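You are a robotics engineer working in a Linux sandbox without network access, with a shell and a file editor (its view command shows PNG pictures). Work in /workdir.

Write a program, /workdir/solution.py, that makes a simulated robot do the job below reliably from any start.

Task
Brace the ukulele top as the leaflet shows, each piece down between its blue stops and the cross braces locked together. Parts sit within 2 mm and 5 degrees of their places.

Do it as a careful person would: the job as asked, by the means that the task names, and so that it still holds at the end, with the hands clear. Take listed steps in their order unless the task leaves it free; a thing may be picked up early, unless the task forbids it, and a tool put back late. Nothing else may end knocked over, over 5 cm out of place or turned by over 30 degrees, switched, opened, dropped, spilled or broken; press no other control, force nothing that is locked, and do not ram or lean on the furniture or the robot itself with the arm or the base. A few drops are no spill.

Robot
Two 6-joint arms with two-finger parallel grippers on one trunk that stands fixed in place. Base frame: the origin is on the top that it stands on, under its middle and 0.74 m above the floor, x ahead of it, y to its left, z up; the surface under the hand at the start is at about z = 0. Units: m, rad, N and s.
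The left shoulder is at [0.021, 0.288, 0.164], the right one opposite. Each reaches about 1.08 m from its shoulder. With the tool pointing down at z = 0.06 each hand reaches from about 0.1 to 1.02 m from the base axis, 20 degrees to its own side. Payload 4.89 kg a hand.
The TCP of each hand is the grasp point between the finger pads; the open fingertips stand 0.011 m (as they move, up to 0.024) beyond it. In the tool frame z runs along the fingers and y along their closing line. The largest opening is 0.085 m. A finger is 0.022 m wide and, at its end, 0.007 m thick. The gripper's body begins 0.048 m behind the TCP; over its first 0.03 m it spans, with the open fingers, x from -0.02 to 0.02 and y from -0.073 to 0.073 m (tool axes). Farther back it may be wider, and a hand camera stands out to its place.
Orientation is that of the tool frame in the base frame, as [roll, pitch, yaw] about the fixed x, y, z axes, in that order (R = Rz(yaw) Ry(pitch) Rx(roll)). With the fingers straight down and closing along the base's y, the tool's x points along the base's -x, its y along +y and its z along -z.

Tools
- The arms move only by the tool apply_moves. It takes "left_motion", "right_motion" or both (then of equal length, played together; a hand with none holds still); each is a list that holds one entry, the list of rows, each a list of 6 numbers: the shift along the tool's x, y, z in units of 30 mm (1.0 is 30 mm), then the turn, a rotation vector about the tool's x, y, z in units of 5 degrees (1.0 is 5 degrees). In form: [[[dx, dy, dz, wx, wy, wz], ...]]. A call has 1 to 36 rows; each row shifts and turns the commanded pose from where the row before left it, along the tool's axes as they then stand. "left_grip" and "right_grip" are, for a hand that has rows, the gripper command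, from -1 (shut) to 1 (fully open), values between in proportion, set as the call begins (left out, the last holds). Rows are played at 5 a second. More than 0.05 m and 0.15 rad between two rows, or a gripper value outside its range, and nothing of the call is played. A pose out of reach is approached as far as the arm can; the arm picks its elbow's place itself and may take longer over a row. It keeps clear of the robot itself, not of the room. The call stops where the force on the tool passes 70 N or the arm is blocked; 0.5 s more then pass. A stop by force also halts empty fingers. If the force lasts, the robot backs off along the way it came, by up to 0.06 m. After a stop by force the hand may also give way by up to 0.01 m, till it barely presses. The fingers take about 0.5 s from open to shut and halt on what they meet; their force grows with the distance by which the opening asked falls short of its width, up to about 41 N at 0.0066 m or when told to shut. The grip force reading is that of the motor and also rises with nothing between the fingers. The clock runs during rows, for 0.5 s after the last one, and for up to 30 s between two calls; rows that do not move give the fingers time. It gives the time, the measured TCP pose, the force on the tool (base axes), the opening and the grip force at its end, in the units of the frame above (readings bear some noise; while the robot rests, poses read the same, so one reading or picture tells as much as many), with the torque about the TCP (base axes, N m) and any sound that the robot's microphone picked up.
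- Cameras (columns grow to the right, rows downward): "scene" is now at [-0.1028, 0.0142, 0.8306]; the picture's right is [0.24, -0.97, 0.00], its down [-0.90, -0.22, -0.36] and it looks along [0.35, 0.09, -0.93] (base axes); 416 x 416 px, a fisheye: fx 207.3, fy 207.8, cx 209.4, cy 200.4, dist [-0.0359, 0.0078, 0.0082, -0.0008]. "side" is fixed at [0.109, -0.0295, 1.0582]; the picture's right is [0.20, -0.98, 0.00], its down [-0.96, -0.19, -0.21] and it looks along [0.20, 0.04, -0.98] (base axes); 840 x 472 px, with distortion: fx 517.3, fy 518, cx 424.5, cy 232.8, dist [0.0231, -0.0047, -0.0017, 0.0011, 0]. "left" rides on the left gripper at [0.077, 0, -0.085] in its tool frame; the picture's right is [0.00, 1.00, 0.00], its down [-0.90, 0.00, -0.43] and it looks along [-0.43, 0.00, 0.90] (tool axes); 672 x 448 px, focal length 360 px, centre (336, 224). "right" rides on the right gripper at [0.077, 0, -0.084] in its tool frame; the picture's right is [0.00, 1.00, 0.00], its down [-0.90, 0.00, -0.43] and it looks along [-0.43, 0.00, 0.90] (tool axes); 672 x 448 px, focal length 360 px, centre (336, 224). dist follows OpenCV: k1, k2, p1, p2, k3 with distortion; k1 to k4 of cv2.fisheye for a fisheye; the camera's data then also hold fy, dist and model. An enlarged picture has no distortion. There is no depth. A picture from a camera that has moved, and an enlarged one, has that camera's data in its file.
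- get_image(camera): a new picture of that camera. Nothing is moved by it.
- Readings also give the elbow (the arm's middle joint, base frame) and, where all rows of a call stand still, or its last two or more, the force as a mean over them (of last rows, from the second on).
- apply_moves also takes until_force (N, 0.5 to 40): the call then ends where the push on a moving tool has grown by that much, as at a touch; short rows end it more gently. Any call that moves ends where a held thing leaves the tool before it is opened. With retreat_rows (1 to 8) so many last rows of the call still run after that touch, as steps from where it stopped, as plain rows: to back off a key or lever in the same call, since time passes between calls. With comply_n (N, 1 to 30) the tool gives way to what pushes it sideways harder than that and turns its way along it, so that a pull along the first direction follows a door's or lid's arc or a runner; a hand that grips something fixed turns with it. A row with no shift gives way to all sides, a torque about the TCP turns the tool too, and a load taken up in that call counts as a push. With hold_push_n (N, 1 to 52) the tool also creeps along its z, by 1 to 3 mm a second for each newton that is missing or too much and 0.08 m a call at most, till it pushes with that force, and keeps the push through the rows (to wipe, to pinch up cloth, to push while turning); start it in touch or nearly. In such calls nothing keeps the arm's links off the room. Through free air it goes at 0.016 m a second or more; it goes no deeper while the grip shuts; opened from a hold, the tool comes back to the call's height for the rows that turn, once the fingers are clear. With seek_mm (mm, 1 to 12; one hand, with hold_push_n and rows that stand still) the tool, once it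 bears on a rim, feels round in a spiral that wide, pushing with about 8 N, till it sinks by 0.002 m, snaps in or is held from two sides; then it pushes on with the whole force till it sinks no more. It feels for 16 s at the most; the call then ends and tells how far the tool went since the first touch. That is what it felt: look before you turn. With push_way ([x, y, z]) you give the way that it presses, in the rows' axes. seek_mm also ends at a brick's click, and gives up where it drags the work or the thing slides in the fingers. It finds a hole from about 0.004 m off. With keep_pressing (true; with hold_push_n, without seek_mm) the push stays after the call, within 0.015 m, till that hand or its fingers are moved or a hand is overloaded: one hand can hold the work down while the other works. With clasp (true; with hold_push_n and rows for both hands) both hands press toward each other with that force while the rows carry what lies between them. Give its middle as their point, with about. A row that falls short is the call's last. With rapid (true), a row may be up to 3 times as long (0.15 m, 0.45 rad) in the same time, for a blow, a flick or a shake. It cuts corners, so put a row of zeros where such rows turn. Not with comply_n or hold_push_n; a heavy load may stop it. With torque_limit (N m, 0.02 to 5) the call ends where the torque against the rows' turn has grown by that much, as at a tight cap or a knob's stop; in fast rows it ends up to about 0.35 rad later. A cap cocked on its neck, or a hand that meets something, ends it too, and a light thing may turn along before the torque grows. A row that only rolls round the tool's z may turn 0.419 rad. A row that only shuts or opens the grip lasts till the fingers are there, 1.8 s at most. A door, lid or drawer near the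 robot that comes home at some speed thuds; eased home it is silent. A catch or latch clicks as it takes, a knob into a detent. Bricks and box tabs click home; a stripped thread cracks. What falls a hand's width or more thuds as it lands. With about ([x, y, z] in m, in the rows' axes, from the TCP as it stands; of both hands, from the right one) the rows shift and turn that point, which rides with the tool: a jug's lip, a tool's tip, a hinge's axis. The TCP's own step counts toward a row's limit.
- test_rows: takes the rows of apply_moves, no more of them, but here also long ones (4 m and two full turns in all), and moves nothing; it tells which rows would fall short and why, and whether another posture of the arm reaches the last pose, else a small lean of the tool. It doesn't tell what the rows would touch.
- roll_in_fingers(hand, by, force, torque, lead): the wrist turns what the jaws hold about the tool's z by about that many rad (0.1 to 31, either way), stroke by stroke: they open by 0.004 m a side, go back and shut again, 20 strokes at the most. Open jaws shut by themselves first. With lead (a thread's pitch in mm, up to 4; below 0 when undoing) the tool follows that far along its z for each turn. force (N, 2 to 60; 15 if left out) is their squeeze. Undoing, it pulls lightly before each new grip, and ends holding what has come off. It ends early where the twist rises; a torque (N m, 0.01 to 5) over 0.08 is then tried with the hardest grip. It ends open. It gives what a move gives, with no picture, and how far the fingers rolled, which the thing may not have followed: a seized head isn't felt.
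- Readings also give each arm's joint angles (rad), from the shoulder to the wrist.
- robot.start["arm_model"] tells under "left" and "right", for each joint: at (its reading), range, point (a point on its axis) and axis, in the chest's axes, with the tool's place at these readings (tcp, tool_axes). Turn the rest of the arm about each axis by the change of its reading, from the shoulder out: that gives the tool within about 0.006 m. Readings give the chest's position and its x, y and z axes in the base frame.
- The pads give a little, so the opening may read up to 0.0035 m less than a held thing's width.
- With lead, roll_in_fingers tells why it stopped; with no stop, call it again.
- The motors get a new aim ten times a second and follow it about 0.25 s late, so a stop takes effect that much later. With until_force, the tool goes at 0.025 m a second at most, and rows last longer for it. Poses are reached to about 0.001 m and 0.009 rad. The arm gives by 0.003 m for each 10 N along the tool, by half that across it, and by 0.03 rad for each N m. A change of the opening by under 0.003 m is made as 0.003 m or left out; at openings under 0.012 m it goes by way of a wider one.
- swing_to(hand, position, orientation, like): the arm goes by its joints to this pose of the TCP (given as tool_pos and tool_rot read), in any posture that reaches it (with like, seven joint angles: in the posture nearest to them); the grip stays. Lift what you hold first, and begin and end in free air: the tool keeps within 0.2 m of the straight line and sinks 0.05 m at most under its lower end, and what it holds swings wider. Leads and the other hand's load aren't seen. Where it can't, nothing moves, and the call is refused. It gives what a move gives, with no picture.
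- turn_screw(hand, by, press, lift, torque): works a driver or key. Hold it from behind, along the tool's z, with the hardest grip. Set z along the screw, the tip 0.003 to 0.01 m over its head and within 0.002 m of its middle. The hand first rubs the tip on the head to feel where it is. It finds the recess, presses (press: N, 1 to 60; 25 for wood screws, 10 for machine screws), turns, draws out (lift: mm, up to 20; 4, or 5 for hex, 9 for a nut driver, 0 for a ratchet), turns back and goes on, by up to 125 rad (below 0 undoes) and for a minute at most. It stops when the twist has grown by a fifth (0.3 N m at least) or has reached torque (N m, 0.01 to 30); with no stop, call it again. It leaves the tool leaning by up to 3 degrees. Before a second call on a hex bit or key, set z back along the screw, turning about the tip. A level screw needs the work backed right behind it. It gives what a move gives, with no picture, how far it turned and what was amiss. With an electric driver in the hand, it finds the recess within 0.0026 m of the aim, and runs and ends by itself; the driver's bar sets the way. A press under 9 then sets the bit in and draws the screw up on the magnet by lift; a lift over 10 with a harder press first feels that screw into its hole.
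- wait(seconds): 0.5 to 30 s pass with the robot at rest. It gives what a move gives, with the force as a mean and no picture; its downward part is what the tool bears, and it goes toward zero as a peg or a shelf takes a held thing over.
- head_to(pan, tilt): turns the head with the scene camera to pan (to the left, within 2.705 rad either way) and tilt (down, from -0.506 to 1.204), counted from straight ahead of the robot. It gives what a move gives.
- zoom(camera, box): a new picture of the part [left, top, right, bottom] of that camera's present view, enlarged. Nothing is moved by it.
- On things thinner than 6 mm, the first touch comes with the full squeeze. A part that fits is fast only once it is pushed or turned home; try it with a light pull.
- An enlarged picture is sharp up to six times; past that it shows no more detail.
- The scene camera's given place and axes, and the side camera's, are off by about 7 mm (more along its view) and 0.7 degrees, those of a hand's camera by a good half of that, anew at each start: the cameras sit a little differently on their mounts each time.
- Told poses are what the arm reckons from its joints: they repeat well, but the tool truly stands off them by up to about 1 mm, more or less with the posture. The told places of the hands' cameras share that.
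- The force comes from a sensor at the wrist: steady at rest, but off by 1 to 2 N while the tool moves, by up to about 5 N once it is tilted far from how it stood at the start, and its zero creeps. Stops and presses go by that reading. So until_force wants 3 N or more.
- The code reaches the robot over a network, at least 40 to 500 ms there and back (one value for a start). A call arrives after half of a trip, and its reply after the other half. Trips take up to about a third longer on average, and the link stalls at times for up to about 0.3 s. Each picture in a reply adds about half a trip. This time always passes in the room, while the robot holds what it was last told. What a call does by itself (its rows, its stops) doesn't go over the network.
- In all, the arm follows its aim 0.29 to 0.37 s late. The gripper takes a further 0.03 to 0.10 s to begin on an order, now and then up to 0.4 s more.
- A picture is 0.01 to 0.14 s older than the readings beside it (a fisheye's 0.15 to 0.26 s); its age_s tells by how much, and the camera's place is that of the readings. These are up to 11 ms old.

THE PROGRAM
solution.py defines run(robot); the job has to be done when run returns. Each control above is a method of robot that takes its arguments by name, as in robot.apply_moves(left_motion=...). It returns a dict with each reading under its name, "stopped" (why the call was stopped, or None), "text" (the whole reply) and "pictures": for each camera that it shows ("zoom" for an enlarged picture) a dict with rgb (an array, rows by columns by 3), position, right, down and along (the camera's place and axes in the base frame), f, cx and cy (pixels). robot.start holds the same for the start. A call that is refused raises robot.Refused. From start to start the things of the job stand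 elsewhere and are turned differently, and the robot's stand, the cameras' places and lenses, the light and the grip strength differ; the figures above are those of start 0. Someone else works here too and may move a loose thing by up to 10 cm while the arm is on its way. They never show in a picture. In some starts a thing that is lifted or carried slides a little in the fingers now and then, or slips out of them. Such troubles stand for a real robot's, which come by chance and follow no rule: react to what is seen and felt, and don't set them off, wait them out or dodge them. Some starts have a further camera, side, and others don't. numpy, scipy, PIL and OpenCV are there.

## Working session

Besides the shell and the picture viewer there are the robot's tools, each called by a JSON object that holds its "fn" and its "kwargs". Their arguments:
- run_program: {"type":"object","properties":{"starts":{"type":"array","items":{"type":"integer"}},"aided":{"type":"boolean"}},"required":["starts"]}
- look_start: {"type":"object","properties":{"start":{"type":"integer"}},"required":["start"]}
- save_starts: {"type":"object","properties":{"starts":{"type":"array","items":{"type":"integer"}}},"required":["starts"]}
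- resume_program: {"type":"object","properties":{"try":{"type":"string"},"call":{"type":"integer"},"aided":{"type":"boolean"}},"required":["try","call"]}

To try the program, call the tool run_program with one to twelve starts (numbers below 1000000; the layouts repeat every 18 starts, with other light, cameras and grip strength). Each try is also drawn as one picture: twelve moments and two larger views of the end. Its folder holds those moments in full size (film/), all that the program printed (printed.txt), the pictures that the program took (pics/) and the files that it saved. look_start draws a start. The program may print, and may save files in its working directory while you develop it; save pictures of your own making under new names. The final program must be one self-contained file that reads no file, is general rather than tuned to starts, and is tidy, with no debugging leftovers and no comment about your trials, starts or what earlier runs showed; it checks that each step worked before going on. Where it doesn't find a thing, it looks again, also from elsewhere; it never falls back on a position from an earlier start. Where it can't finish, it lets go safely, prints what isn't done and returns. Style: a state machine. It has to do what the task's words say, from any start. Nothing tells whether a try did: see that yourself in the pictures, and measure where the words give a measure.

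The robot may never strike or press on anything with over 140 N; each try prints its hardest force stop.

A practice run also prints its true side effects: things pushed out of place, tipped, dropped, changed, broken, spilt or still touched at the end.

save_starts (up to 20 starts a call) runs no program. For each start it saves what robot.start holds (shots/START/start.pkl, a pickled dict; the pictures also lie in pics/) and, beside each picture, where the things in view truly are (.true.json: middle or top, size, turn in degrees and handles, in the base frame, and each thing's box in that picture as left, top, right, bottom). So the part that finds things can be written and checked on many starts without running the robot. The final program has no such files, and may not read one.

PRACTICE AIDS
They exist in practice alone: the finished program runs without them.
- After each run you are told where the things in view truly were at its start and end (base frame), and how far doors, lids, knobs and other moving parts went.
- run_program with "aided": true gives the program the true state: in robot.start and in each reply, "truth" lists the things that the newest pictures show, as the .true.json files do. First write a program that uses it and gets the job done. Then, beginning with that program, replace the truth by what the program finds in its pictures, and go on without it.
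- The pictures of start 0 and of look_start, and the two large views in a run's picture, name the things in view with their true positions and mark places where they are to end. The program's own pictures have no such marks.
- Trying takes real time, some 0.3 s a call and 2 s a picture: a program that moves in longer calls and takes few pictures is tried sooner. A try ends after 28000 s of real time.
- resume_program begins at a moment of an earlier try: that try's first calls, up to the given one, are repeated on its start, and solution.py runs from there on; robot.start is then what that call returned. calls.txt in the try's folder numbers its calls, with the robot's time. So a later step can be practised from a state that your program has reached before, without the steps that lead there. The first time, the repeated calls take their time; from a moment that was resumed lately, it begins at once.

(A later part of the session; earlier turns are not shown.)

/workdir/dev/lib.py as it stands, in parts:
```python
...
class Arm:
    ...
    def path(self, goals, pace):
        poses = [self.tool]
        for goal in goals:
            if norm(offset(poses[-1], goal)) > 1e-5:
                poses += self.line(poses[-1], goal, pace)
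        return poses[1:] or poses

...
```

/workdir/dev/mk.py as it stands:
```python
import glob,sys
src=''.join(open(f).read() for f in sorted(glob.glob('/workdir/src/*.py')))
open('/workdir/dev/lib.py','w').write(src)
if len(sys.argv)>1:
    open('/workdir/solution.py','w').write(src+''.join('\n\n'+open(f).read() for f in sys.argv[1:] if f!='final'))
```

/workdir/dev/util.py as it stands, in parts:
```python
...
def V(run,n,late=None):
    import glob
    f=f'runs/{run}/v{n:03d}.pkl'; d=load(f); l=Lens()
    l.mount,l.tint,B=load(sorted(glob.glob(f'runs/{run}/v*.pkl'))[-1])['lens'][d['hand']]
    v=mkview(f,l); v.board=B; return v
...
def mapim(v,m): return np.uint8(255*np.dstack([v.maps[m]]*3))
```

View /workdir/view/last1.png

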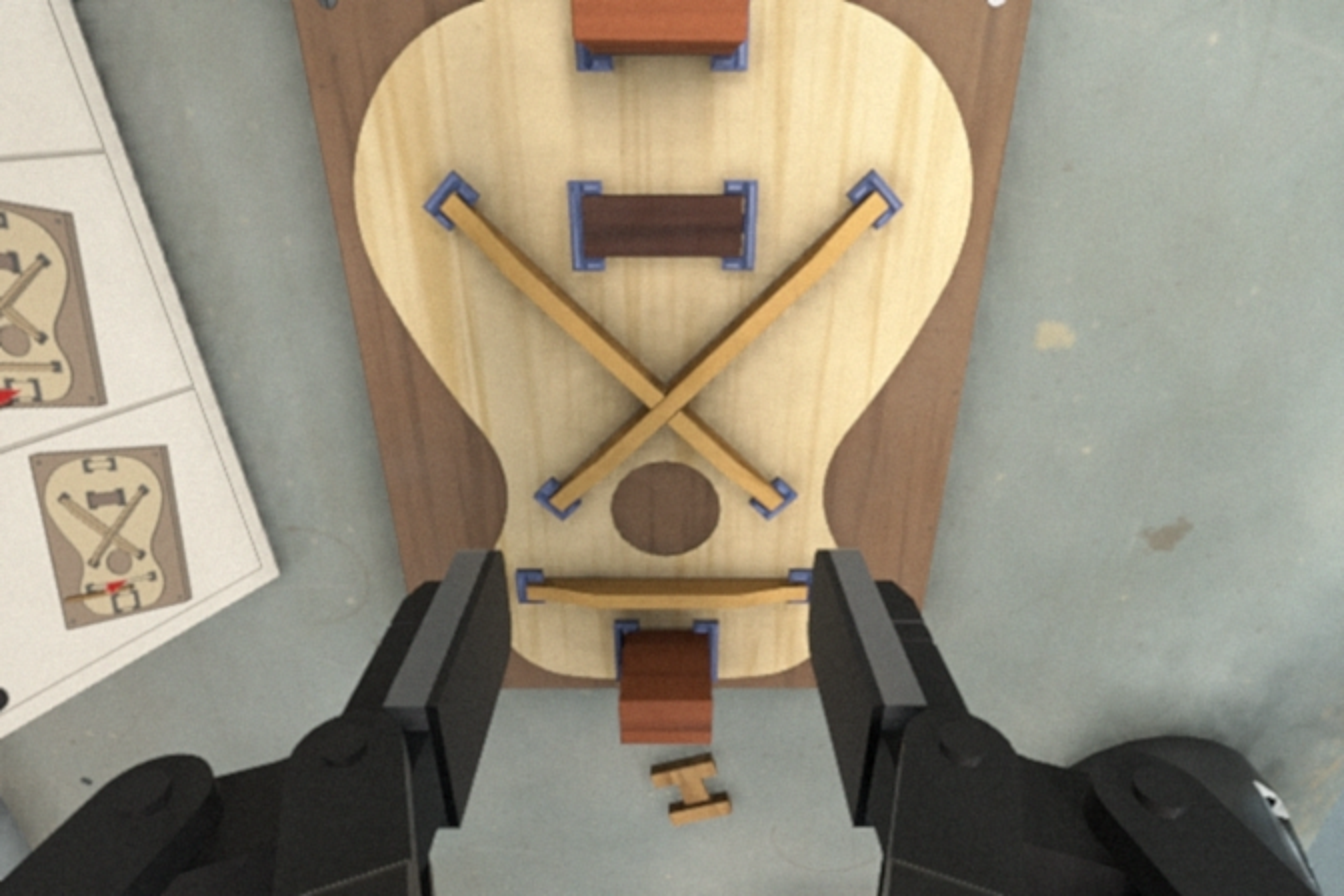

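```bash
cd /workdir && sed -n '/FORCED DROP bridge/,/== check/p' runs/025_start3/log.txt | cut -c1-190 | head -90
```

```text
!! FORCED DROP bridge plate [370.5 183.9 71.4 134.2]^180
  #70 t160 l [369.8 108.2 70.3 152.8] e[0.0 0.4 0.4 -0.3 -0.1 -0.2] F[-0.5 -0.2 0.0] M[0.3 -0.8 0.0] w28.8 g0 
  #71 t162 l [369.8 108.3 70.4 152.8] e[0.0 0.1 -0.1 0.1 -0.1 -0.0] F[-0.2 -0.1 0.0] M[-0.1 -0.4 -0.1] w0.0 g36 
!! SETBACK bridge plate seat forced drop
== recover bridge plate t162 call71 cpu29
  #72 t164 l [369.5 108.3 140.4 152.8] e[0.1 0.3 -0.0 -0.1 -0.0 0.0] F[0.0 -0.3 -0.7] M[0.5 -0.1 0.0] w0.0 g36 
== search bridge plate t164 call72 cpu29
  #74 t168 l [330.0 108.8 360.0 179.9] e[-0.5 0.5 0.0 0.0 0.1 0.1] F[0.3 -0.1 -0.3] M[0.1 0.5 0.1] w0.0 g36 
  #75 pic v020 left
   sight bridge plate [371.5 184.6 20.8 131.8]^0
== study bridge plate t168 call75 cpu30
  #77 t174 l [192.0 69.7 330.1 -68.1] e[0.4 -0.7 -0.1 0.2 0.1 -0.2] F[0.2 0.4 -0.1] M[-0.7 0.1 0.0] w0.0 g36 
  #78 pic v021 left
  #80 t178 l [580.9 224.9 328.5 -68.2] e[0.1 0.6 1.5 -0.3 0.1 -0.1] F[-0.1 0.0 0.0] M[-0.3 -0.3 0.1] w0.0 g36 
  #81 pic v022 left
   measure bridge plate ([368.7 183.6 23.3 128.9]^19 0.97)
== decide bridge plate t178 call81 cpu30
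   plan (9.99 left [0.0 16.5 22.2 90.0]^151 64.00 left [0.0 16.5 22.2 90.0]^151 None None)
== pick bridge plate t178 call81 cpu32
  #83 t187 l [350.1 169.5 138.0 -141.2] e[-0.2 0.9 0.4 -0.2 -0.3 0.0] F[0.2 -0.2 0.9] M[0.0 0.2 0.1] w76.0 g0 
  #84 pic v023 left
    fit rosewood [-1.3 -2.0 0.0 -0.0 -0.0 -0.0] 1.00
  #85 t189 l [360.4 175.0 82.8 -141.2] e[-0.2 -0.1 0.2 0.2 0.1 0.1] F[-0.2 0.6 0.4] M[-1.1 -0.5 -0.1] w76.0 g0 
  #86 t191 l [364.4 178.2 50.1 -141.2] e[0.3 -0.2 -0.5 0.2 0.1 0.1] F[0.0 0.2 0.6] M[-0.5 -0.2 0.0] w76.0 g0 
  #87 t193 l [364.8 177.4 52.3 -141.1] e[-0.2 -0.9 -2.2 -0.3 0.0 -0.1] F[-0.3 0.3 1.4] M[-0.7 -0.5 0.1] w53.1 g0 row 3 (left hand): the held thing left the tool; 
!! SETBACK bridge plate pick stopped in row 3 (left hand): the held thing left the tool; the commanded pose is now the 
== recover bridge plate t193 call87 cpu32
  #88 t196 l [355.5 169.7 120.5 -141.1] e[0.4 0.1 0.7 0.1 -0.0 0.0] F[-0.3 -0.2 -0.2] M[0.3 -0.7 -0.1] w53.1 g0 
== search bridge plate t196 call88 cpu32
  #90 t200 l [332.1 183.0 360.7 -179.8] e[-1.0 -0.9 -0.7 -0.0 0.1 -0.2] F[0.0 0.1 -0.3] M[-0.2 -0.2 0.0] w53.1 g0 
  #91 pic v024 left
   sight bridge plate [370.5 187.3 20.8 125.4]^0
== study bridge plate t200 call91 cpu32
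  #93 t204 l [217.3 37.9 329.4 145.2] e[1.3 0.1 0.6 -0.1 -0.2 0.2] F[0.3 0.2 -0.2] M[-0.4 0.2 0.1] w53.1 g0 
  #94 pic v025 left
  #96 t209 l [456.9 383.6 330.0 145.2] e[0.2 0.7 0.0 -0.2 0.2 0.2] F[0.4 -0.5 -0.2] M[0.6 0.4 0.1] w53.1 g0 
  #97 pic v026 left
   measure bridge plate ([369.9 187.4 23.7 124.5]^15 0.97)
== decide bridge plate t209 call97 cpu33
   plan (7.53 left [0.0 12.4 21.1 -90.0]^166 64.00 left [0.0 12.4 21.1 -90.0]^166 None None)
== pick bridge plate t209 call97 cpu35
  #99 t218 l [366.4 181.8 138.3 34.9] e[-0.7 0.7 -1.0 0.2 -0.2 -0.4] F[-0.1 -0.1 0.0] M[0.2 -0.2 -0.1] w76.0 g0 
  #100 pic v027 left
    fit rosewood [0.6 1.1 0.1 -0.0 0.0 -0.0] 1.00
  #101 t220 l [364.7 183.0 80.8 34.4] e[0.3 0.3 0.3 -0.2 -0.1 0.1] F[-0.1 0.0 0.0] M[0.0 -0.3 0.1] w76.0 g0 
  #102 t222 l [363.8 183.5 46.5 34.4] e[0.3 -0.1 -0.2 -0.2 -0.1 0.1] F[0.2 0.1 -0.1] M[-0.3 0.3 0.1] w76.0 g0 
  #103 t224 l [363.8 183.4 46.5 34.4] e[-0.1 0.1 -0.0 0.0 0.0 0.0] F[0.1 -0.3 0.0] M[0.3 0.1 0.1] w53.1 g0 
!! SETBACK bridge plate pick the fingers did not shut on it
== recover bridge plate t224 call103 cpu36
  #104 t227 l [365.1 183.3 116.9 34.4] e[0.0 -0.1 -0.4 -0.0 -0.0 -0.0] F[-0.2 0.2 -0.6] M[-0.6 -0.2 -0.1] w53.1 g0 
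== search bridge plate t227 call104 cpu36
  #106 t234 l [329.3 185.2 360.3 180.0] e[-0.6 -2.0 -0.3 -0.0 -0.2 0.0] F[0.4 -0.3 -0.3] M[0.2 0.4 0.0] w53.1 g0 
  #107 pic v028 left
   sight bridge plate [387.1 123.7 20.8 111.5]^0
== study bridge plate t234 call107 cpu36
  #109 t240 l [206.4 9.5 329.7 -68.4] e[0.0 -0.0 0.3 -0.1 -0.2 -0.1] F[0.8 0.0 -0.6] M[-0.2 1.2 0.1] w53.1 g0 
  #110 pic v029 left
  #112 t244 l [596.8 164.8 328.4 -68.4] e[-1.3 -0.2 1.6 -0.1 -0.2 -0.1] F[-0.5 0.1 -0.9] M[-0.1 -0.9 0.2] w53.1 g0 
  #113 pic v030 left
   measure bridge plate ([385.3 123.7 20.8 111.6]^0 1.00)
== decide bridge plate t244 call113 cpu37
   plan (3.90 left [8.0 0.0 24.8 0.0]^180 24.00 left [8.0 0.0 24.8 0.0]^180 None [74.0 0.0 0.0 -90.0]^0)
== pick bridge plate t244 call113 cpu38
  #116 t256 l [383.1 131.1 135.5 111.6] e[-0.3 0.6 0.0 -0.1 -0.4 -0.0] F[0.0 -0.2 0.6] M[0.2 0.0 0.0] w36.0 g0 
  #117 pic v031 left
    fit rosewood [-1.1 -1.1 -0.0 0.0 -0.0 -0.1] 0.97
  #118 t258 l [383.6 130.0 79.6 111.6] e[-0.5 -0.4 -0.3 -0.1 0.1 -0.1] F[0.5 -0.3 0.5] M[0.4 0.7 0.0] w36.0 g0 
  #119 t260 l [383.8 130.5 45.3 111.6] e[-0.1 -0.1 0.2 -0.1 0.1 -0.1] F[-0.8 -0.1 0.0] M[0.3 -1.2 0.1] w36.0 g0 
  #120 t262 l [383.7 130.5 45.3 111.6] e[0.0 -0.1 -0.0 0.0 0.0 0.0] F[-0.6 -0.3 0.0] M[0.4 -1.1 0.1] w24.0 g46 
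  #121 pic v032 left
    fit rosewood [1.6 -0.1 -0.7 0.0 -0.3 0.7] 0.08
!! SETBACK bridge plate pick it does not sit right in the fingers
== recover bridge plate t262 call121 cpu38
== set_aside bridge plate t262 call121 cpu38
  #123 t271 l [528.0 305.9 41.5 -177.9] e[-0.3 -0.0 1.1 0.1 0.2 -0.1] F[0.4 -0.2 0.2] M[0.2 0.5 0.2] w24.0 g45 
  #124 t274 l [528.3 306.0 24.6 -177.9] e[-0.6 0.1 -6.0 0.1 0.2 -0.1] F[-0.1 0.0 1.4] M[0.0 -0.3 0.1] w24.0 g45 row 12 (left hand): the force on the tool changed
  #125 t276 l [528.3 306.0 24.6 -177.9] e[0.0 0.0 0.0 0.0 0.0 0.0] F[0.4 0.0 0.4] M[-0.1 0.4 0.0] w31.7 g0 
  #126 t279 l [528.1 305.7 94.9 -177.9] e[0.5 -0.4 -0.3 -0.0 -0.1 0.0] F[-1.0 -0.2 -0.7] M[0.3 -1.4 0.0] w31.7 g0 
== study bridge plate t279 call126 cpu40
  #128 t283 l [420.1 485.1 329.8 -158.3] e[0.1 -0.6 0.2 -0.2 -0.3 0.5] F[-0.1 -0.2 -0.4] M[0.2 -0.3 0.1] w31.7 g0 
  #129 pic v033 left
  #131 t288 l [579.5 97.7 331.4 -157.8] e[-1.5 0.5 -1.4 0.2 -0.1 -0.1] F[0.1 0.4 -0.3] M[-0.8 0.1 0.0] w31.7 g0 
  #132 pic v034 left
   measure bridge plate ([536.6 307.6 -0.1 -177.6]^0 1.00)
== decide bridge plate t288 call132 cpu41
   plan (2.25 left [0.0 0.0 24.8 0.0]^180 24.00 left [0.0 0.0 24.8 0.0]^180 None [74.0 0.0 0.0 -90.0]^0)
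== pick bridge plate t288 call132 cpu41
  #134 t294 l [535.2 307.2 114.6 -177.4] e[1.4 -0.3 0.1 -0.2 0.1 -0.2] F[0.1 -0.1 0.1] M[0.0 -0.1 0.0] w35.5 g0 
  #135 pic v035 left
    fit rosewood [0.5 1.9 0.0 -0.0 -0.0 -0.0] 1.00
```

```bash
cd /workdir && sed -n '/FORCED DROP bridge/,/== set_aside/p' runs/025_start16/log.txt | cut -c1-190 | head -50; cat dev/util.py
```

```text
!! FORCED DROP bridge plate [370.2 92.6 69.5 -146.7]^180
  #45 t111 l [368.8 12.4 70.3 -173.0] e[-0.2 -0.6 0.4 -0.4 0.2 -0.1] F[-0.3 -0.3 -0.6] M[0.4 -0.3 -0.1] w29.2 g0 
  #46 t112 l [368.9 12.6 70.3 -172.9] e[-0.1 0.2 0.0 0.2 0.1 -0.1] F[-0.3 -0.5 -0.4] M[0.7 -0.4 -0.1] w0.0 g20 
!! SETBACK bridge plate seat forced drop
== recover bridge plate t112 call46 cpu22
  #47 t115 l [368.9 12.7 140.4 -172.9] e[0.3 0.4 -0.1 0.0 0.0 -0.0] F[-0.4 -0.1 -0.3] M[0.1 -0.6 -0.1] w0.0 g19 
== search bridge plate t115 call47 cpu22
  #49 t119 l [329.5 13.8 359.9 179.9] e[-0.6 1.1 0.1 0.0 -0.1 0.1] F[-0.6 -0.3 -0.4] M[0.3 -0.9 -0.1] w0.0 g20 
  #50 pic v014 left
   sight bridge plate [370.2 93.0 20.8 35.1]^0
== study bridge plate t119 call50 cpu23
  #52 t123 l [385.4 -120.3 330.4 -165.2] e[0.6 0.1 -0.4 0.1 0.3 0.2] F[-0.4 0.0 0.0] M[0.0 -0.3 0.0] w0.0 g20 
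  #53 pic v015 left
  #55 t128 l [275.4 285.3 330.1 -164.8] e[1.7 0.3 -0.1 0.2 -0.0 -0.2] F[-0.3 0.2 -0.3] M[-0.4 -0.5 -0.1] w0.0 g20 
  #56 pic v016 left
   measure bridge plate ([371.6 94.2 20.7 35.1]^0 0.97)
== decide bridge plate t128 call56 cpu24
   plan (2.33 left [0.0 0.0 24.8 0.0]^180 24.00 left [0.0 0.0 24.8 0.0]^180 None [74.0 0.0 0.0 90.0]^0)
== pick bridge plate t128 call56 cpu25
  #58 t137 l [372.5 95.2 135.6 35.0] e[1.3 -0.3 -0.1 0.2 0.3 0.1] F[-0.2 0.2 0.3] M[-0.4 -0.3 0.0] w36.1 g0 
  #59 pic v017 left
    fit rosewood [-1.6 -1.2 -0.0 -0.0 -0.0 -0.0] 0.97
  #60 t140 l [371.4 92.2 78.6 35.0] e[0.3 0.3 0.6 -0.1 -0.1 0.1] F[-0.1 -0.2 -0.2] M[0.4 -0.2 0.0] w36.1 g0 
  #61 t143 l [370.5 92.3 45.8 35.0] e[-0.4 -0.3 -0.4 0.0 -0.1 0.1] F[-0.5 0.1 0.4] M[-0.1 -0.7 0.0] w36.1 g0 
  #62 t144 l [370.6 92.3 45.9 35.0] e[0.1 0.1 -0.1 0.0 0.0 0.0] F[0.0 -0.1 0.4] M[-0.1 0.0 0.0] w23.9 g25 
  #63 pic v018 left
    fit rosewood [-1.0 -0.2 0.6 0.0 0.2 -0.0] 0.00
!! SETBACK bridge plate pick it does not sit right in the fingers
== recover bridge plate t144 call63 cpu25
== set_aside bridge plate t144 call63 cpu25
import pickle, sys, os, time
sys.path.insert(0,'/workdir/dev')
from lib import *
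np.set_printoptions(suppress=True,linewidth=170,precision=2)
def load(n): return pickle.load(open(n,'rb'))
def toolof(d):
    T=pose(*d['read'][d['hand']+'_tool_pos']); T[:3,:3]=Rotation.from_euler('xyz',d['read'][d['hand']+'_tool_rot']).as_matrix(); return T
def mkview(n,lens,w=None):
    d=load(n)
    if d['hand']+'_tool_pos' not in d['read']:
        p=d['pic']; C=pose(*p['position']); C[:3,:3]=np.stack([p['right'],p['down'],p['along']],1)
        Mt=pose(0.077,0,-0.0843); a=25.5*DEG; Mt[:3,:3]=np.array([[0,1,0],[-math.cos(a),0,-math.sin(a)],[-math.sin(a),0,math.cos(a)]]).T
        T=C@inverse(Mt); d['read'].update({d['hand']+'_tool_pos':T[:3,3],d['hand']+'_tool_rot':Rotation.from_matrix(T[:3,:3]).as_euler('xyz'),d['hand']+'_grip_width':w or 0.085})
    pass; v=View(d['pic'],lens,fingers(float(np.clip(d['read'][d['hand']+'_grip_width'],0,.085))).at(toolof(d))); v.d=d; v.tool=toolof(d); return v
def mmdeg(e): return np.r_[e[:3]*1000,np.degrees(e[3:])]
def xyz(T): return np.r_[T[:3,3]*1000,np.degrees(heading(T))]
def draw(view,sets,scale=2):
    im=cv2.resize(np.uint8(view.rgb[...,::-1]),None,fx=scale,fy=scale,interpolation=cv2.INTER_CUBIC)
    for body,col in sets:
        P,n=view.outline(body)
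        for u in view.project(P): cv2.circle(im,tuple(np.int32(np.round(((u+.5)*scale-.5)*16))),12,col,-1,cv2.LINE_AA,4)
    return im
def V(run,n,late=None):
    import glob
    f=f'runs/{run}/v{n:03d}.pkl'; d=load(f); l=Lens()
    l.mount,l.tint,B=load(sorted(glob.glob(f'runs/{run}/v*.pkl'))[-1])['lens'][d['hand']]
    v=mkview(f,l); v.board=B; return v
def truthpose(v,p):
    t=[t for t in v.d['truth'] if t['name'].endswith(p.name)][0]
    return pose(*t['centre'][:2],t['centre'][2]-p.size[2]/2,t['yaw']*DEG)
def mapim(v,m): return np.uint8(255*np.dstack([v.maps[m]]*3))
```

```bash
cd /workdir && python3 - <<'E'
import sys; sys.path.insert(0,'dev')
from util import *
a=V('025_start16',18); b=V('025_start3',32); c=V('025_start3',23); d=V('025_start3',27)
im=np.vstack([np.hstack([np.uint8(v.rgb[...,::-1]),mapim(v,'rosewood')]) for v in (a,b)]+[np.hstack([np.uint8(v.rgb[...,::-1]) for v in (c,d)])])
cv2.imwrite('view/pl.png',im)
E
```

```text
(no output)
```

View /workdir/view/pl.png

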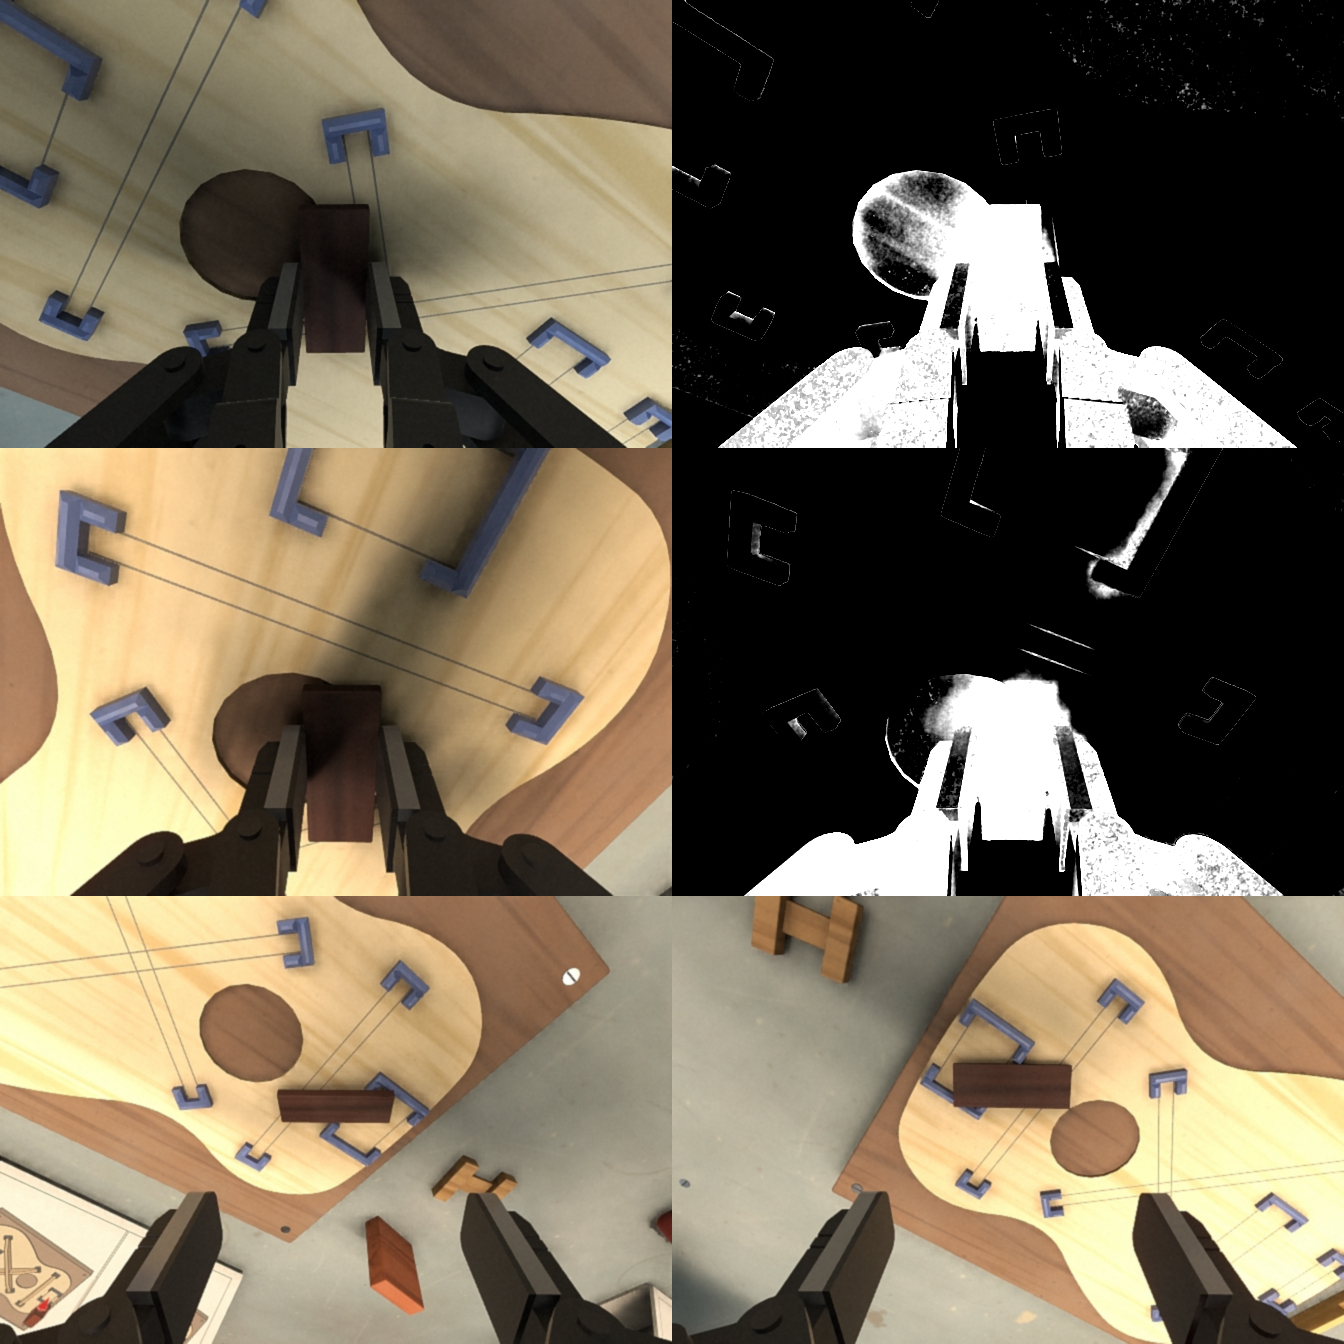

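```bash
cd /workdir && rm -rf runs/00* runs/01[0-6]* && python3 dev/mk.py dev/log.py dev/trace.py
```

```text
(no output)
```

{"fn": "run_program", "kwargs": {"starts": [108,109,110,111,112,113,114,115,116]}}

```text
start 108: the program ran to its end; ended at 670 s after 271 calls; force stops 0; side effects: none; picture: runs/026_start108/film.png
truly, at the start (base frame, m): lower cross brace middle [0.279, -0.179, 0.008], turned -3.0 degrees; upper cross brace middle [0.25, -0.283, 0.008], turned -17.0 degrees; straight brace middle [0.514, -0.248, 0.008], turned -68.0 degrees; bridge plate middle [0.327, 0.303, 0.012], turned -84.0 degrees; ukulele neck block middle [0.226, 0.274, 0.026], turned 115.0 degrees; ukulele end block middle [0.417, 0.282, 0.029], turned -70.0 degrees; leaflet middle [0.582, 0.081, 0.133], turned -88.0 degrees; bridge plate rest middle [0.327, 0.303, 0.005], turned -84.0 degrees; wing nut middle [0.368, -0.39, 0.009], turned -54.0 degrees; wing nut middle [0.318, -0.39, 0.009], turned -66.0 degrees
truly, at the end (base frame, m): lower cross brace middle [0.335, -0.001, 0.029], turned -45.0 degrees; upper cross brace middle [0.302, -0.001, 0.029], turned -135.0 degrees; straight brace middle [0.318, 0.118, 0.028], turned 0.0 degrees; bridge plate middle [0.318, -0.058, 0.023], turned 0.0 degrees; ukulele neck block middle [0.318, 0.16, 0.047], turned 180.0 degrees; ukulele end block middle [0.318, -0.126, 0.05], turned 0.0 degrees; leaflet middle [0.397, 0.72, 0.133], turned -90.0 degrees; drilled fretboard middle [0.478, -0.62, 0.015], turned -90.0 degrees; truss rod middle [0.415, -0.62, 0.017], turned -90.0 degrees; fretboard rest middle [0.453, -0.62, 0.006], turned -90.0 degrees; wing nut middle [0.368, -0.39, 0.009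], turned -54.0 degrees; wing nut middle [0.318, -0.39, 0.009], turned -66.0 degrees; wing nut middle [0.268, -0.39, 0.009], turned -78.0 degrees; bridge plate rest middle [0.327, 0.303, 0.005], turned -84.0 degrees; scrap tray middle [0.203, 0.47, 0.015], turned -90.0 degrees; leaflet middle [0.642, -0.78, 0.133], turned -90.0 degrees
The top is braced.

start 109: the program ran to its end; ended at 627 s after 272 calls; force stops 0; side effects: none; picture: runs/026_start109/film.png
truly, at the start (base frame, m): lower cross brace middle [0.379, -0.112, 0.008], turned 5.0 degrees; upper cross brace middle [0.332, -0.168, 0.008], turned 10.0 degrees; straight brace middle [0.535, -0.162, 0.008], turned 98.0 degrees; bridge plate middle [0.353, 0.387, 0.012], turned -73.0 degrees; ukulele neck block middle [0.602, 0.281, 0.026], turned -23.0 degrees; ukulele end block middle [0.533, 0.339, 0.029], turned -110.0 degrees; wing nut middle [0.418, -0.29, 0.009], turned -54.0 degrees; bridge plate rest middle [0.353, 0.387, 0.005], turned -73.0 degrees; wing nut middle [0.368, -0.29, 0.009], turned -66.0 degrees; leaflet middle [0.684, 0.02, 0.133], turned -86.0 degrees; wing nut middle [0.318, -0.29, 0.009], turned -78.0 degrees; wing nut middle [0.268, -0.29, 0.009], turned -90.0 degrees; drilled fretboard middle [0.528, -0.52, 0.015], turned -90.0 degrees; truss rod middle [0.465, -0.52, 0.017], turned -90.0 degrees; fretboard rest middle [0.503, -0.52, 0.006], turned -90.0 degrees
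truly, at the end (base frame, m): lower cross brace middle [0.384, 0.1, 0.029], turned -45.0 degrees; upper cross brace middle [0.352, 0.099, 0.029], turned -135.0 degrees; straight brace middle [0.368, 0.218, 0.028], turned -180.0 degrees; bridge plate middle [0.368, 0.042, 0.023], turned -180.0 degrees; ukulele neck block middle [0.368, 0.26, 0.047], turned 0.0 degrees; ukulele end block middle [0.368, -0.026, 0.05], turned 180.0 degrees; truss rod middle [0.465, -0.52, 0.017], turned -90.0 degrees; drilled fretboard middle [0.528, -0.52, 0.015], turned -90.0 degrees; fretboard rest middle [0.503, -0.52, 0.006], turned -90.0 degrees; bridge plate rest middle [0.353, 0.387, 0.005], turned -73.0 degrees; leaflet middle [0.692, -0.68, 0.133], turned -90.0 degrees; scrap tray middle [0.253, 0.57, 0.015], turned -90.0 degrees; wing nut middle [0.418, -0.29, 0.009], turned -54.0 degrees; wing nut middle [0.368, -0.29, 0.009], turned -66.0 degrees; leaflet middle [0.447, 0.82, 0.133], turned -90.0 degrees; wing nut middle [0.318, -0.29, 0.009], turned -78.0 degrees
neck block, pick: the fingers met something
The top is braced.

start 110: the program ran to its end; ended at 777 s after 366 calls; force stops 0; side effects: none; picture: runs/026_start110/film.png
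truly, at the start (base frame, m): lower cross brace middle [0.202, -0.083, 0.008], turned -17.0 degrees; upper cross brace middle [0.256, -0.165, 0.008], turned -17.0 degrees; straight brace middle [0.383, -0.142, 0.008], turned -81.0 degrees; bridge plate middle [0.38, 0.383, 0.012], turned -108.0 degrees; ukulele neck block middle [0.262, 0.446, 0.026], turned 69.0 degrees; ukulele end block middle [0.499, 0.358, 0.029], turned -129.0 degrees; leaflet middle [0.601, 0.089, 0.133], turned -93.0 degrees; bridge plate rest middle [0.38, 0.383, 0.005], turned -108.0 degrees; wing nut middle [0.368, -0.29, 0.009], turned -54.0 degrees; wing nut middle [0.318, -0.29, 0.009], turned -66.0 degrees; wing nut middle [0.268, -0.29, 0.009], turned -78.0 degrees; scrap tray middle [0.203, 0.57, 0.015], turned -90.0 degrees; wing nut middle [0.218, -0.29, 0.009], turned -90.0 degrees
truly, at the end (base frame, m): lower cross brace middle [0.334, 0.099, 0.029], turned -45.0 degrees; upper cross brace middle [0.301, 0.099, 0.029], turned -135.0 degrees; straight brace middle [0.318, 0.218, 0.028], turned 0.0 degrees; bridge plate middle [0.318, 0.042, 0.023], turned -180.0 degrees; ukulele neck block middle [0.318, 0.26, 0.047], turned 180.0 degrees; ukulele end block middle [0.318, -0.026, 0.05], turned -180.0 degrees; truss rod middle [0.415, -0.52, 0.017], turned -90.0 degrees; drilled fretboard middle [0.478, -0.52, 0.015], turned -90.0 degrees; fretboard rest middle [0.453, -0.52, 0.006], turned -90.0 degrees; leaflet middle [0.642, -0.68, 0.133], turned -90.0 degrees; bridge plate rest middle [0.38, 0.383, 0.005], turned -108.0 degrees; wing nut middle [0.368, -0.29, 0.009], turned -54.0 degrees; leaflet middle [0.397, 0.82, 0.133], turned -90.0 degrees; wing nut middle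 [0.318, -0.29, 0.009], turned -66.0 degrees; scrap tray middle [0.203, 0.57, 0.015], turned -90.0 degrees; wing nut middle [0.268, -0.29, 0.009], turned -78.0 degrees
bridge plate, seat: stopped in row 17 (left hand): the held thing left the tool; the commanded pose is now the measured one
bridge plate, seat: stopped in row 7 (left hand): the held thing left the tool; the commanded pose is now the measured one
straight brace, pick: the fingers did not shut on it
neck block, seat: it does not sit right in the fingers
The top is braced.

start 111: the program ran to its end; ended at 595 s after 252 calls; force stops 0; side effects: none; picture: runs/026_start111/film.png
truly, at the start (base frame, m): lower cross brace middle [0.39, -0.148, 0.008], turned -6.0 degrees; upper cross brace middle [0.334, -0.24, 0.008], turned -159.0 degrees; straight brace middle [0.485, -0.249, 0.008], turned -86.0 degrees; bridge plate middle [0.373, 0.319, 0.012], turned -78.0 degrees; ukulele neck block middle [0.304, 0.305, 0.026], turned -58.0 degrees; ukulele end block middle [0.458, 0.312, 0.029], turned -102.0 degrees; leaflet middle [0.665, 0.026, 0.133], turned -94.0 degrees; bridge plate rest middle [0.373, 0.319, 0.005], turned -78.0 degrees; drilled fretboard middle [0.528, -0.57, 0.015], turned -90.0 degrees; fretboard rest middle [0.503, -0.57, 0.006], turned -90.0 degrees; truss rod middle [0.465, -0.57, 0.017], turned -90.0 degrees
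truly, at the end (base frame, m): lower cross brace middle [0.385, 0.05, 0.029], turned -45.0 degrees; upper cross brace middle [0.352, 0.049, 0.029], turned -135.0 degrees; straight brace middle [0.368, 0.168, 0.028], turned 0.0 degrees; bridge plate middle [0.368, -0.008, 0.023], turned 0.0 degrees; ukulele neck block middle [0.368, 0.21, 0.047], turned 0.0 degrees; ukulele end block middle [0.368, -0.076, 0.05], turned -180.0 degrees; truss rod middle [0.465, -0.57, 0.017], turned -90.0 degrees; drilled fretboard middle [0.528, -0.57, 0.015], turned -90.0 degrees; fretboard rest middle [0.503, -0.57, 0.006], turned -90.0 degrees; leaflet middle [0.447, 0.77, 0.133], turned -90.0 degrees; wing nut middle [0.418, -0.34, 0.009], turned -54.0 degrees; wing nut middle [0.368, -0.34, 0.009], turned -66.0 degrees; scrap tray middle [0.253, 0.52, 0.015], turned -90.0 degrees; bridge plate rest middle [0.373, 0.319, 0.005], turned -78.0 degrees; wing nut middle [0.318, -0.34, 0.009], turned -78.0 degrees; leaflet middle [0.692, -0.73, 0.133], turned -90.0 degrees
The top is braced.

start 112: the program ran to its end; ended at 544 s after 249 calls; force stops 0; side effects: none; picture: runs/026_start112/film.png
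truly, at the start (base frame, m): lower cross brace middle [0.396, -0.147, 0.008], turned 10.0 degrees; upper cross brace middle [0.287, -0.204, 0.008], turned 1.0 degrees; straight brace middle [0.607, -0.201, 0.008], turned -16.0 degrees; bridge plate middle [0.314, 0.307, 0.012], turned -103.0 degrees; ukulele neck block middle [0.226, 0.319, 0.026], turned 18.0 degrees; ukulele end block middle [0.51, 0.319, 0.029], turned -105.0 degrees; leaflet middle [0.672, 0.169, 0.133], turned -96.0 degrees; bridge plate rest middle [0.314, 0.307, 0.005], turned -103.0 degrees; wing nut middle [0.418, -0.34, 0.009], turned -54.0 degrees; wing nut middle [0.368, -0.34, 0.009], turned -66.0 degrees; wing nut middle [0.318, -0.34, 0.009], turned -78.0 degrees
truly, at the end (base frame, m): lower cross brace middle [0.384, 0.05, 0.029], turned -45.0 degrees; upper cross brace middle [0.351, 0.05, 0.029], turned -135.0 degrees; straight brace middle [0.368, 0.168, 0.028], turned 0.0 degrees; bridge plate middle [0.368, -0.008, 0.023], turned 180.0 degrees; ukulele neck block middle [0.368, 0.21, 0.047], turned 0.0 degrees; ukulele end block middle [0.368, -0.076, 0.05], turned 180.0 degrees; truss rod middle [0.465, -0.57, 0.017], turned -90.0 degrees; drilled fretboard middle [0.528, -0.57, 0.015], turned -90.0 degrees; fretboard rest middle [0.503, -0.57, 0.006], turned -90.0 degrees; leaflet middle [0.447, 0.77, 0.133], turned -90.0 degrees; wing nut middle [0.418, -0.34, 0.009], turned -54.0 degrees; wing nut middle [0.368, -0.34, 0.009], turned -66.0 degrees; scrap tray middle [0.253, 0.52, 0.015], turned -90.0 degrees; wing nut middle [0.318, -0.34, 0.009], turned -78.0 degrees; bridge plate rest middle [0.314, 0.307, 0.005], turned -103.0 degrees; wing nut middle [0.268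, -0.34, 0.009], turned -90.0 degrees
The top is braced.

start 113: the program ran to its end; ended at 598 s after 263 calls; force stops 0; side effects: none; picture: runs/026_start113/film.png
truly, at the start (base frame, m): lower cross brace middle [0.315, -0.138, 0.008], turned 3.0 degrees; upper cross brace middle [0.377, -0.242, 0.008], turned -25.0 degrees; straight brace middle [0.538, -0.175, 0.008], turned 57.0 degrees; bridge plate middle [0.39, 0.313, 0.012], turned -74.0 degrees; ukulele neck block middle [0.116, 0.153, 0.026], turned 120.0 degrees; ukulele end block middle [0.442, 0.333, 0.029], turned -87.0 degrees; leaflet middle [0.667, 0.125, 0.133], turned -95.0 degrees; wing nut middle [0.418, -0.34, 0.009], turned -54.0 degrees; wing nut middle [0.368, -0.34, 0.009], turned -66.0 degrees; wing nut middle [0.318, -0.34, 0.009], turned -78.0 degrees; wing nut middle [0.268, -0.34, 0.009], turned -90.0 degrees; bridge plate rest middle [0.39, 0.313, 0.005], turned -74.0 degrees; drilled fretboard middle [0.528, -0.57, 0.015], turned -90.0 degrees; truss rod middle [0.465, -0.57, 0.017], turned -90.0 degrees; fretboard rest middle [0.503, -0.57, 0.006], turned -90.0 degrees
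truly, at the end (base frame, m): lower cross brace middle [0.384, 0.05, 0.029], turned -45.0 degrees; upper cross brace middle [0.351, 0.05, 0.029], turned -135.0 degrees; straight brace middle [0.368, 0.168, 0.028], turned 0.0 degrees; bridge plate middle [0.368, -0.008, 0.023], turned 0.0 degrees; ukulele neck block middle [0.368, 0.21, 0.047], turned -180.0 degrees; ukulele end block middle [0.368, -0.076, 0.05], turned 180.0 degrees; truss rod middle [0.465, -0.57, 0.017], turned -90.0 degrees; drilled fretboard middle [0.528, -0.57, 0.015], turned -90.0 degrees; fretboard rest middle [0.503, -0.57, 0.006], turned -90.0 degrees; leaflet middle [0.447, 0.77, 0.133], turned -90.0 degrees; wing nut middle [0.418, -0.34, 0.009], turned -54.0 degrees; wing nut middle [0.368, -0.34, 0.009], turned -66.0 degrees; bridge plate rest middle [0.39, 0.313, 0.005], turned -74.0 degrees; wing nut middle [0.318, -0.34, 0.009], turned -78.0 degrees; wing nut middle [0.268, -0.34, 0.009], turned -90.0 degrees; leaflet middle [0.692, -0.73, 0.133], turned -90.0 degrees
bridge plate, survey: the stops are not plain to see
The top is braced.

start 114: the program ran to its end; ended at 601 s after 257 calls; force stops 0; side effects: none; picture: runs/026_start114/film.png
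truly, at the start (base frame, m): lower cross brace middle [0.306, -0.157, 0.008], turned -6.0 degrees; upper cross brace middle [0.395, -0.22, 0.008], turned -16.0 degrees; straight brace middle [0.534, -0.115, 0.008], turned -91.0 degrees; bridge plate middle [0.366, 0.324, 0.012], turned -96.0 degrees; ukulele neck block middle [0.502, 0.29, 0.026], turned 167.0 degrees; ukulele end block middle [0.419, 0.328, 0.029], turned -83.0 degrees; leaflet middle [0.686, 0.084, 0.133], turned -91.0 degrees; bridge plate rest middle [0.366, 0.324, 0.005], turned -96.0 degrees; wing nut middle [0.418, -0.34, 0.009], turned -54.0 degrees; wing nut middle [0.368, -0.34, 0.009], turned -66.0 degrees; wing nut middle [0.318, -0.34, 0.009], turned -78.0 degrees
truly, at the end (base frame, m): lower cross brace middle [0.384, 0.05, 0.029], turned -45.0 degrees; upper cross brace middle [0.351, 0.05, 0.029], turned -135.0 degrees; straight brace middle [0.368, 0.168, 0.028], turned -180.0 degrees; bridge plate middle [0.368, -0.008, 0.023], turned -180.0 degrees; ukulele neck block middle [0.368, 0.21, 0.047], turned -180.0 degrees; ukulele end block middle [0.368, -0.076, 0.05], turned -180.0 degrees; truss rod middle [0.465, -0.57, 0.017], turned -90.0 degrees; drilled fretboard middle [0.528, -0.57, 0.015], turned -90.0 degrees; fretboard rest middle [0.503, -0.57, 0.006], turned -90.0 degrees; leaflet middle [0.447, 0.77, 0.133], turned -90.0 degrees; wing nut middle [0.418, -0.34, 0.009], turned -54.0 degrees; wing nut middle [0.368, -0.34, 0.009], turned -66.0 degrees; scrap tray middle [0.253, 0.52, 0.015], turned -90.0 degrees; bridge plate rest middle [0.366, 0.324, 0.005], turned -96.0 degrees; wing nut middle [0.318, -0.34, 0.009], turned -78.0 degrees; wing nut middle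 [0.268, -0.34, 0.009], turned -90.0 degrees
The top is braced.

start 115: the program ran to its end; ended at 809 s after 385 calls; force stops 0; side effects: none; picture: runs/026_start115/film.png
truly, at the start (base frame, m): lower cross brace middle [0.357, -0.187, 0.008], turned -7.0 degrees; upper cross brace middle [0.348, -0.252, 0.008], turned -2.0 degrees; straight brace middle [0.6, -0.268, 0.008], turned 120.0 degrees; bridge plate middle [0.313, 0.297, 0.012], turned -68.0 degrees; ukulele neck block middle [0.247, 0.249, 0.026], turned -58.0 degrees; ukulele end block middle [0.424, 0.253, 0.029], turned -97.0 degrees; leaflet middle [0.66, 0.028, 0.133], turned -96.0 degrees; wing nut middle [0.418, -0.39, 0.009], turned -54.0 degrees; wing nut middle [0.368, -0.39, 0.009], turned -66.0 degrees; wing nut middle [0.318, -0.39, 0.009], turned -78.0 degrees; bridge plate rest middle [0.313, 0.297, 0.005], turned -68.0 degrees; wing nut middle [0.268, -0.39, 0.009], turned -90.0 degrees
truly, at the end (base frame, m): lower cross brace middle [0.384, 0.0, 0.029], turned -45.0 degrees; upper cross brace middle [0.352, 0.0, 0.029], turned -135.0 degrees; straight brace middle [0.368, 0.118, 0.028], turned -180.0 degrees; bridge plate middle [0.368, -0.058, 0.023], turned 0.0 degrees; ukulele neck block middle [0.368, 0.16, 0.047], turned 0.0 degrees; ukulele end block middle [0.368, -0.126, 0.05], turned -180.0 degrees; leaflet middle [0.447, 0.72, 0.133], turned -90.0 degrees; truss rod middle [0.465, -0.62, 0.017], turned -90.0 degrees; wing nut middle [0.418, -0.39, 0.009], turned -54.0 degrees; drilled fretboard middle [0.528, -0.62, 0.015], turned -90.0 degrees; wing nut middle [0.368, -0.39, 0.009], turned -66.0 degrees; fretboard rest middle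 [0.503, -0.62, 0.006], turned -90.0 degrees; wing nut middle [0.318, -0.39, 0.009], turned -78.0 degrees; scrap tray middle [0.253, 0.47, 0.015], turned -90.0 degrees; wing nut middle [0.268, -0.39, 0.009], turned -90.0 degrees; crank thumb nut middle [0.146, 0.66, 0.106], turned -90.0 degrees
bridge plate, seat: stopped in row 18 (left hand): the held thing left the tool; the commanded pose is now the measured one
upper cross brace, seat: it does not go down between its stops
The top is braced.

start 116: the program ran to its end; ended at 916 s after 439 calls; force stops 0; side effects: none; picture: runs/026_start116/film.png
truly, at the start (base frame, m): lower cross brace middle [0.336, -0.205, 0.008], turned 10.0 degrees; upper cross brace middle [0.381, -0.306, 0.008], turned -18.0 degrees; straight brace middle [0.535, -0.133, 0.008], turned -87.0 degrees; bridge plate middle [0.371, 0.251, 0.012], turned -80.0 degrees; ukulele neck block middle [0.212, 0.248, 0.026], turned 115.0 degrees; ukulele end block middle [0.507, 0.272, 0.029], turned -71.0 degrees; leaflet middle [0.677, 0.091, 0.133], turned -85.0 degrees; wing nut middle [0.418, -0.39, 0.009], turned -54.0 degrees; bridge plate rest middle [0.371, 0.251, 0.005], turned -80.0 degrees; wing nut middle [0.368, -0.39, 0.009], turned -66.0 degrees; wing nut middle [0.318, -0.39, 0.009], turned -78.0 degrees; drilled fretboard middle [0.528, -0.62, 0.015], turned -90.0 degrees; fretboard rest middle [0.503, -0.62, 0.006], turned -90.0 degrees; truss rod middle [0.465, -0.62, 0.017], turned -90.0 degrees; wing nut middle [0.268, -0.39, 0.009], turned -90.0 degrees
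truly, at the end (base frame, m): lower cross brace middle [0.384, 0.0, 0.029], turned -45.0 degrees; upper cross brace middle [0.351, 0.0, 0.029], turned -135.0 degrees; straight brace middle [0.368, 0.118, 0.028], turned -180.0 degrees; bridge plate middle [0.368, -0.058, 0.023], turned 0.0 degrees; ukulele neck block middle [0.367, 0.16, 0.047], turned -180.0 degrees; ukulele end block middle [0.368, -0.126, 0.05], turned 0.0 degrees; leaflet middle [0.446, 0.72, 0.133], turned -90.0 degrees; truss rod middle [0.465, -0.62, 0.017], turned -90.0 degrees; wing nut middle [0.418, -0.39, 0.009], turned -54.0 degrees; drilled fretboard middle [0.528, -0.62, 0.015], turned -90.0 degrees; wing nut middle [0.368, -0.39, 0.009], turned -66.0 degrees; fretboard rest middle [0.503, -0.62, 0.006], turned -90.0 degrees; wing nut middle [0.318, -0.39, 0.009], turned -78.0 degrees; scrap tray middle [0.253, 0.47, 0.015], turned -90.0 degrees; wing nut middle [0.268, -0.39, 0.009], turned -90.0 degrees; crank thumb nut middle [0.146, 0.66, 0.106], turned -90.0 degrees
bridge plate, seat: stopped in row 4 (left hand): the held thing left the tool; the commanded pose is now the measured one
bridge plate, pick: the fingers did not shut on it
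bridge plate, seat: stopped in row 11 (right hand): the held thing left the tool; the commanded pose is now the measured one
bridge plate, seat: stopped in row 7 (right hand): the held thing left the tool; the commanded pose is now the measured one
straight brace, seat: stopped in row 9 (right hand): the held thing left the tool; the commanded pose is now the measured one
end block, seat: stopped in row 16 (left hand): the held thing left the tool; the commanded pose is now the measured one
neck block, seat: it does not sit right in the fingers
The top is braced.
```

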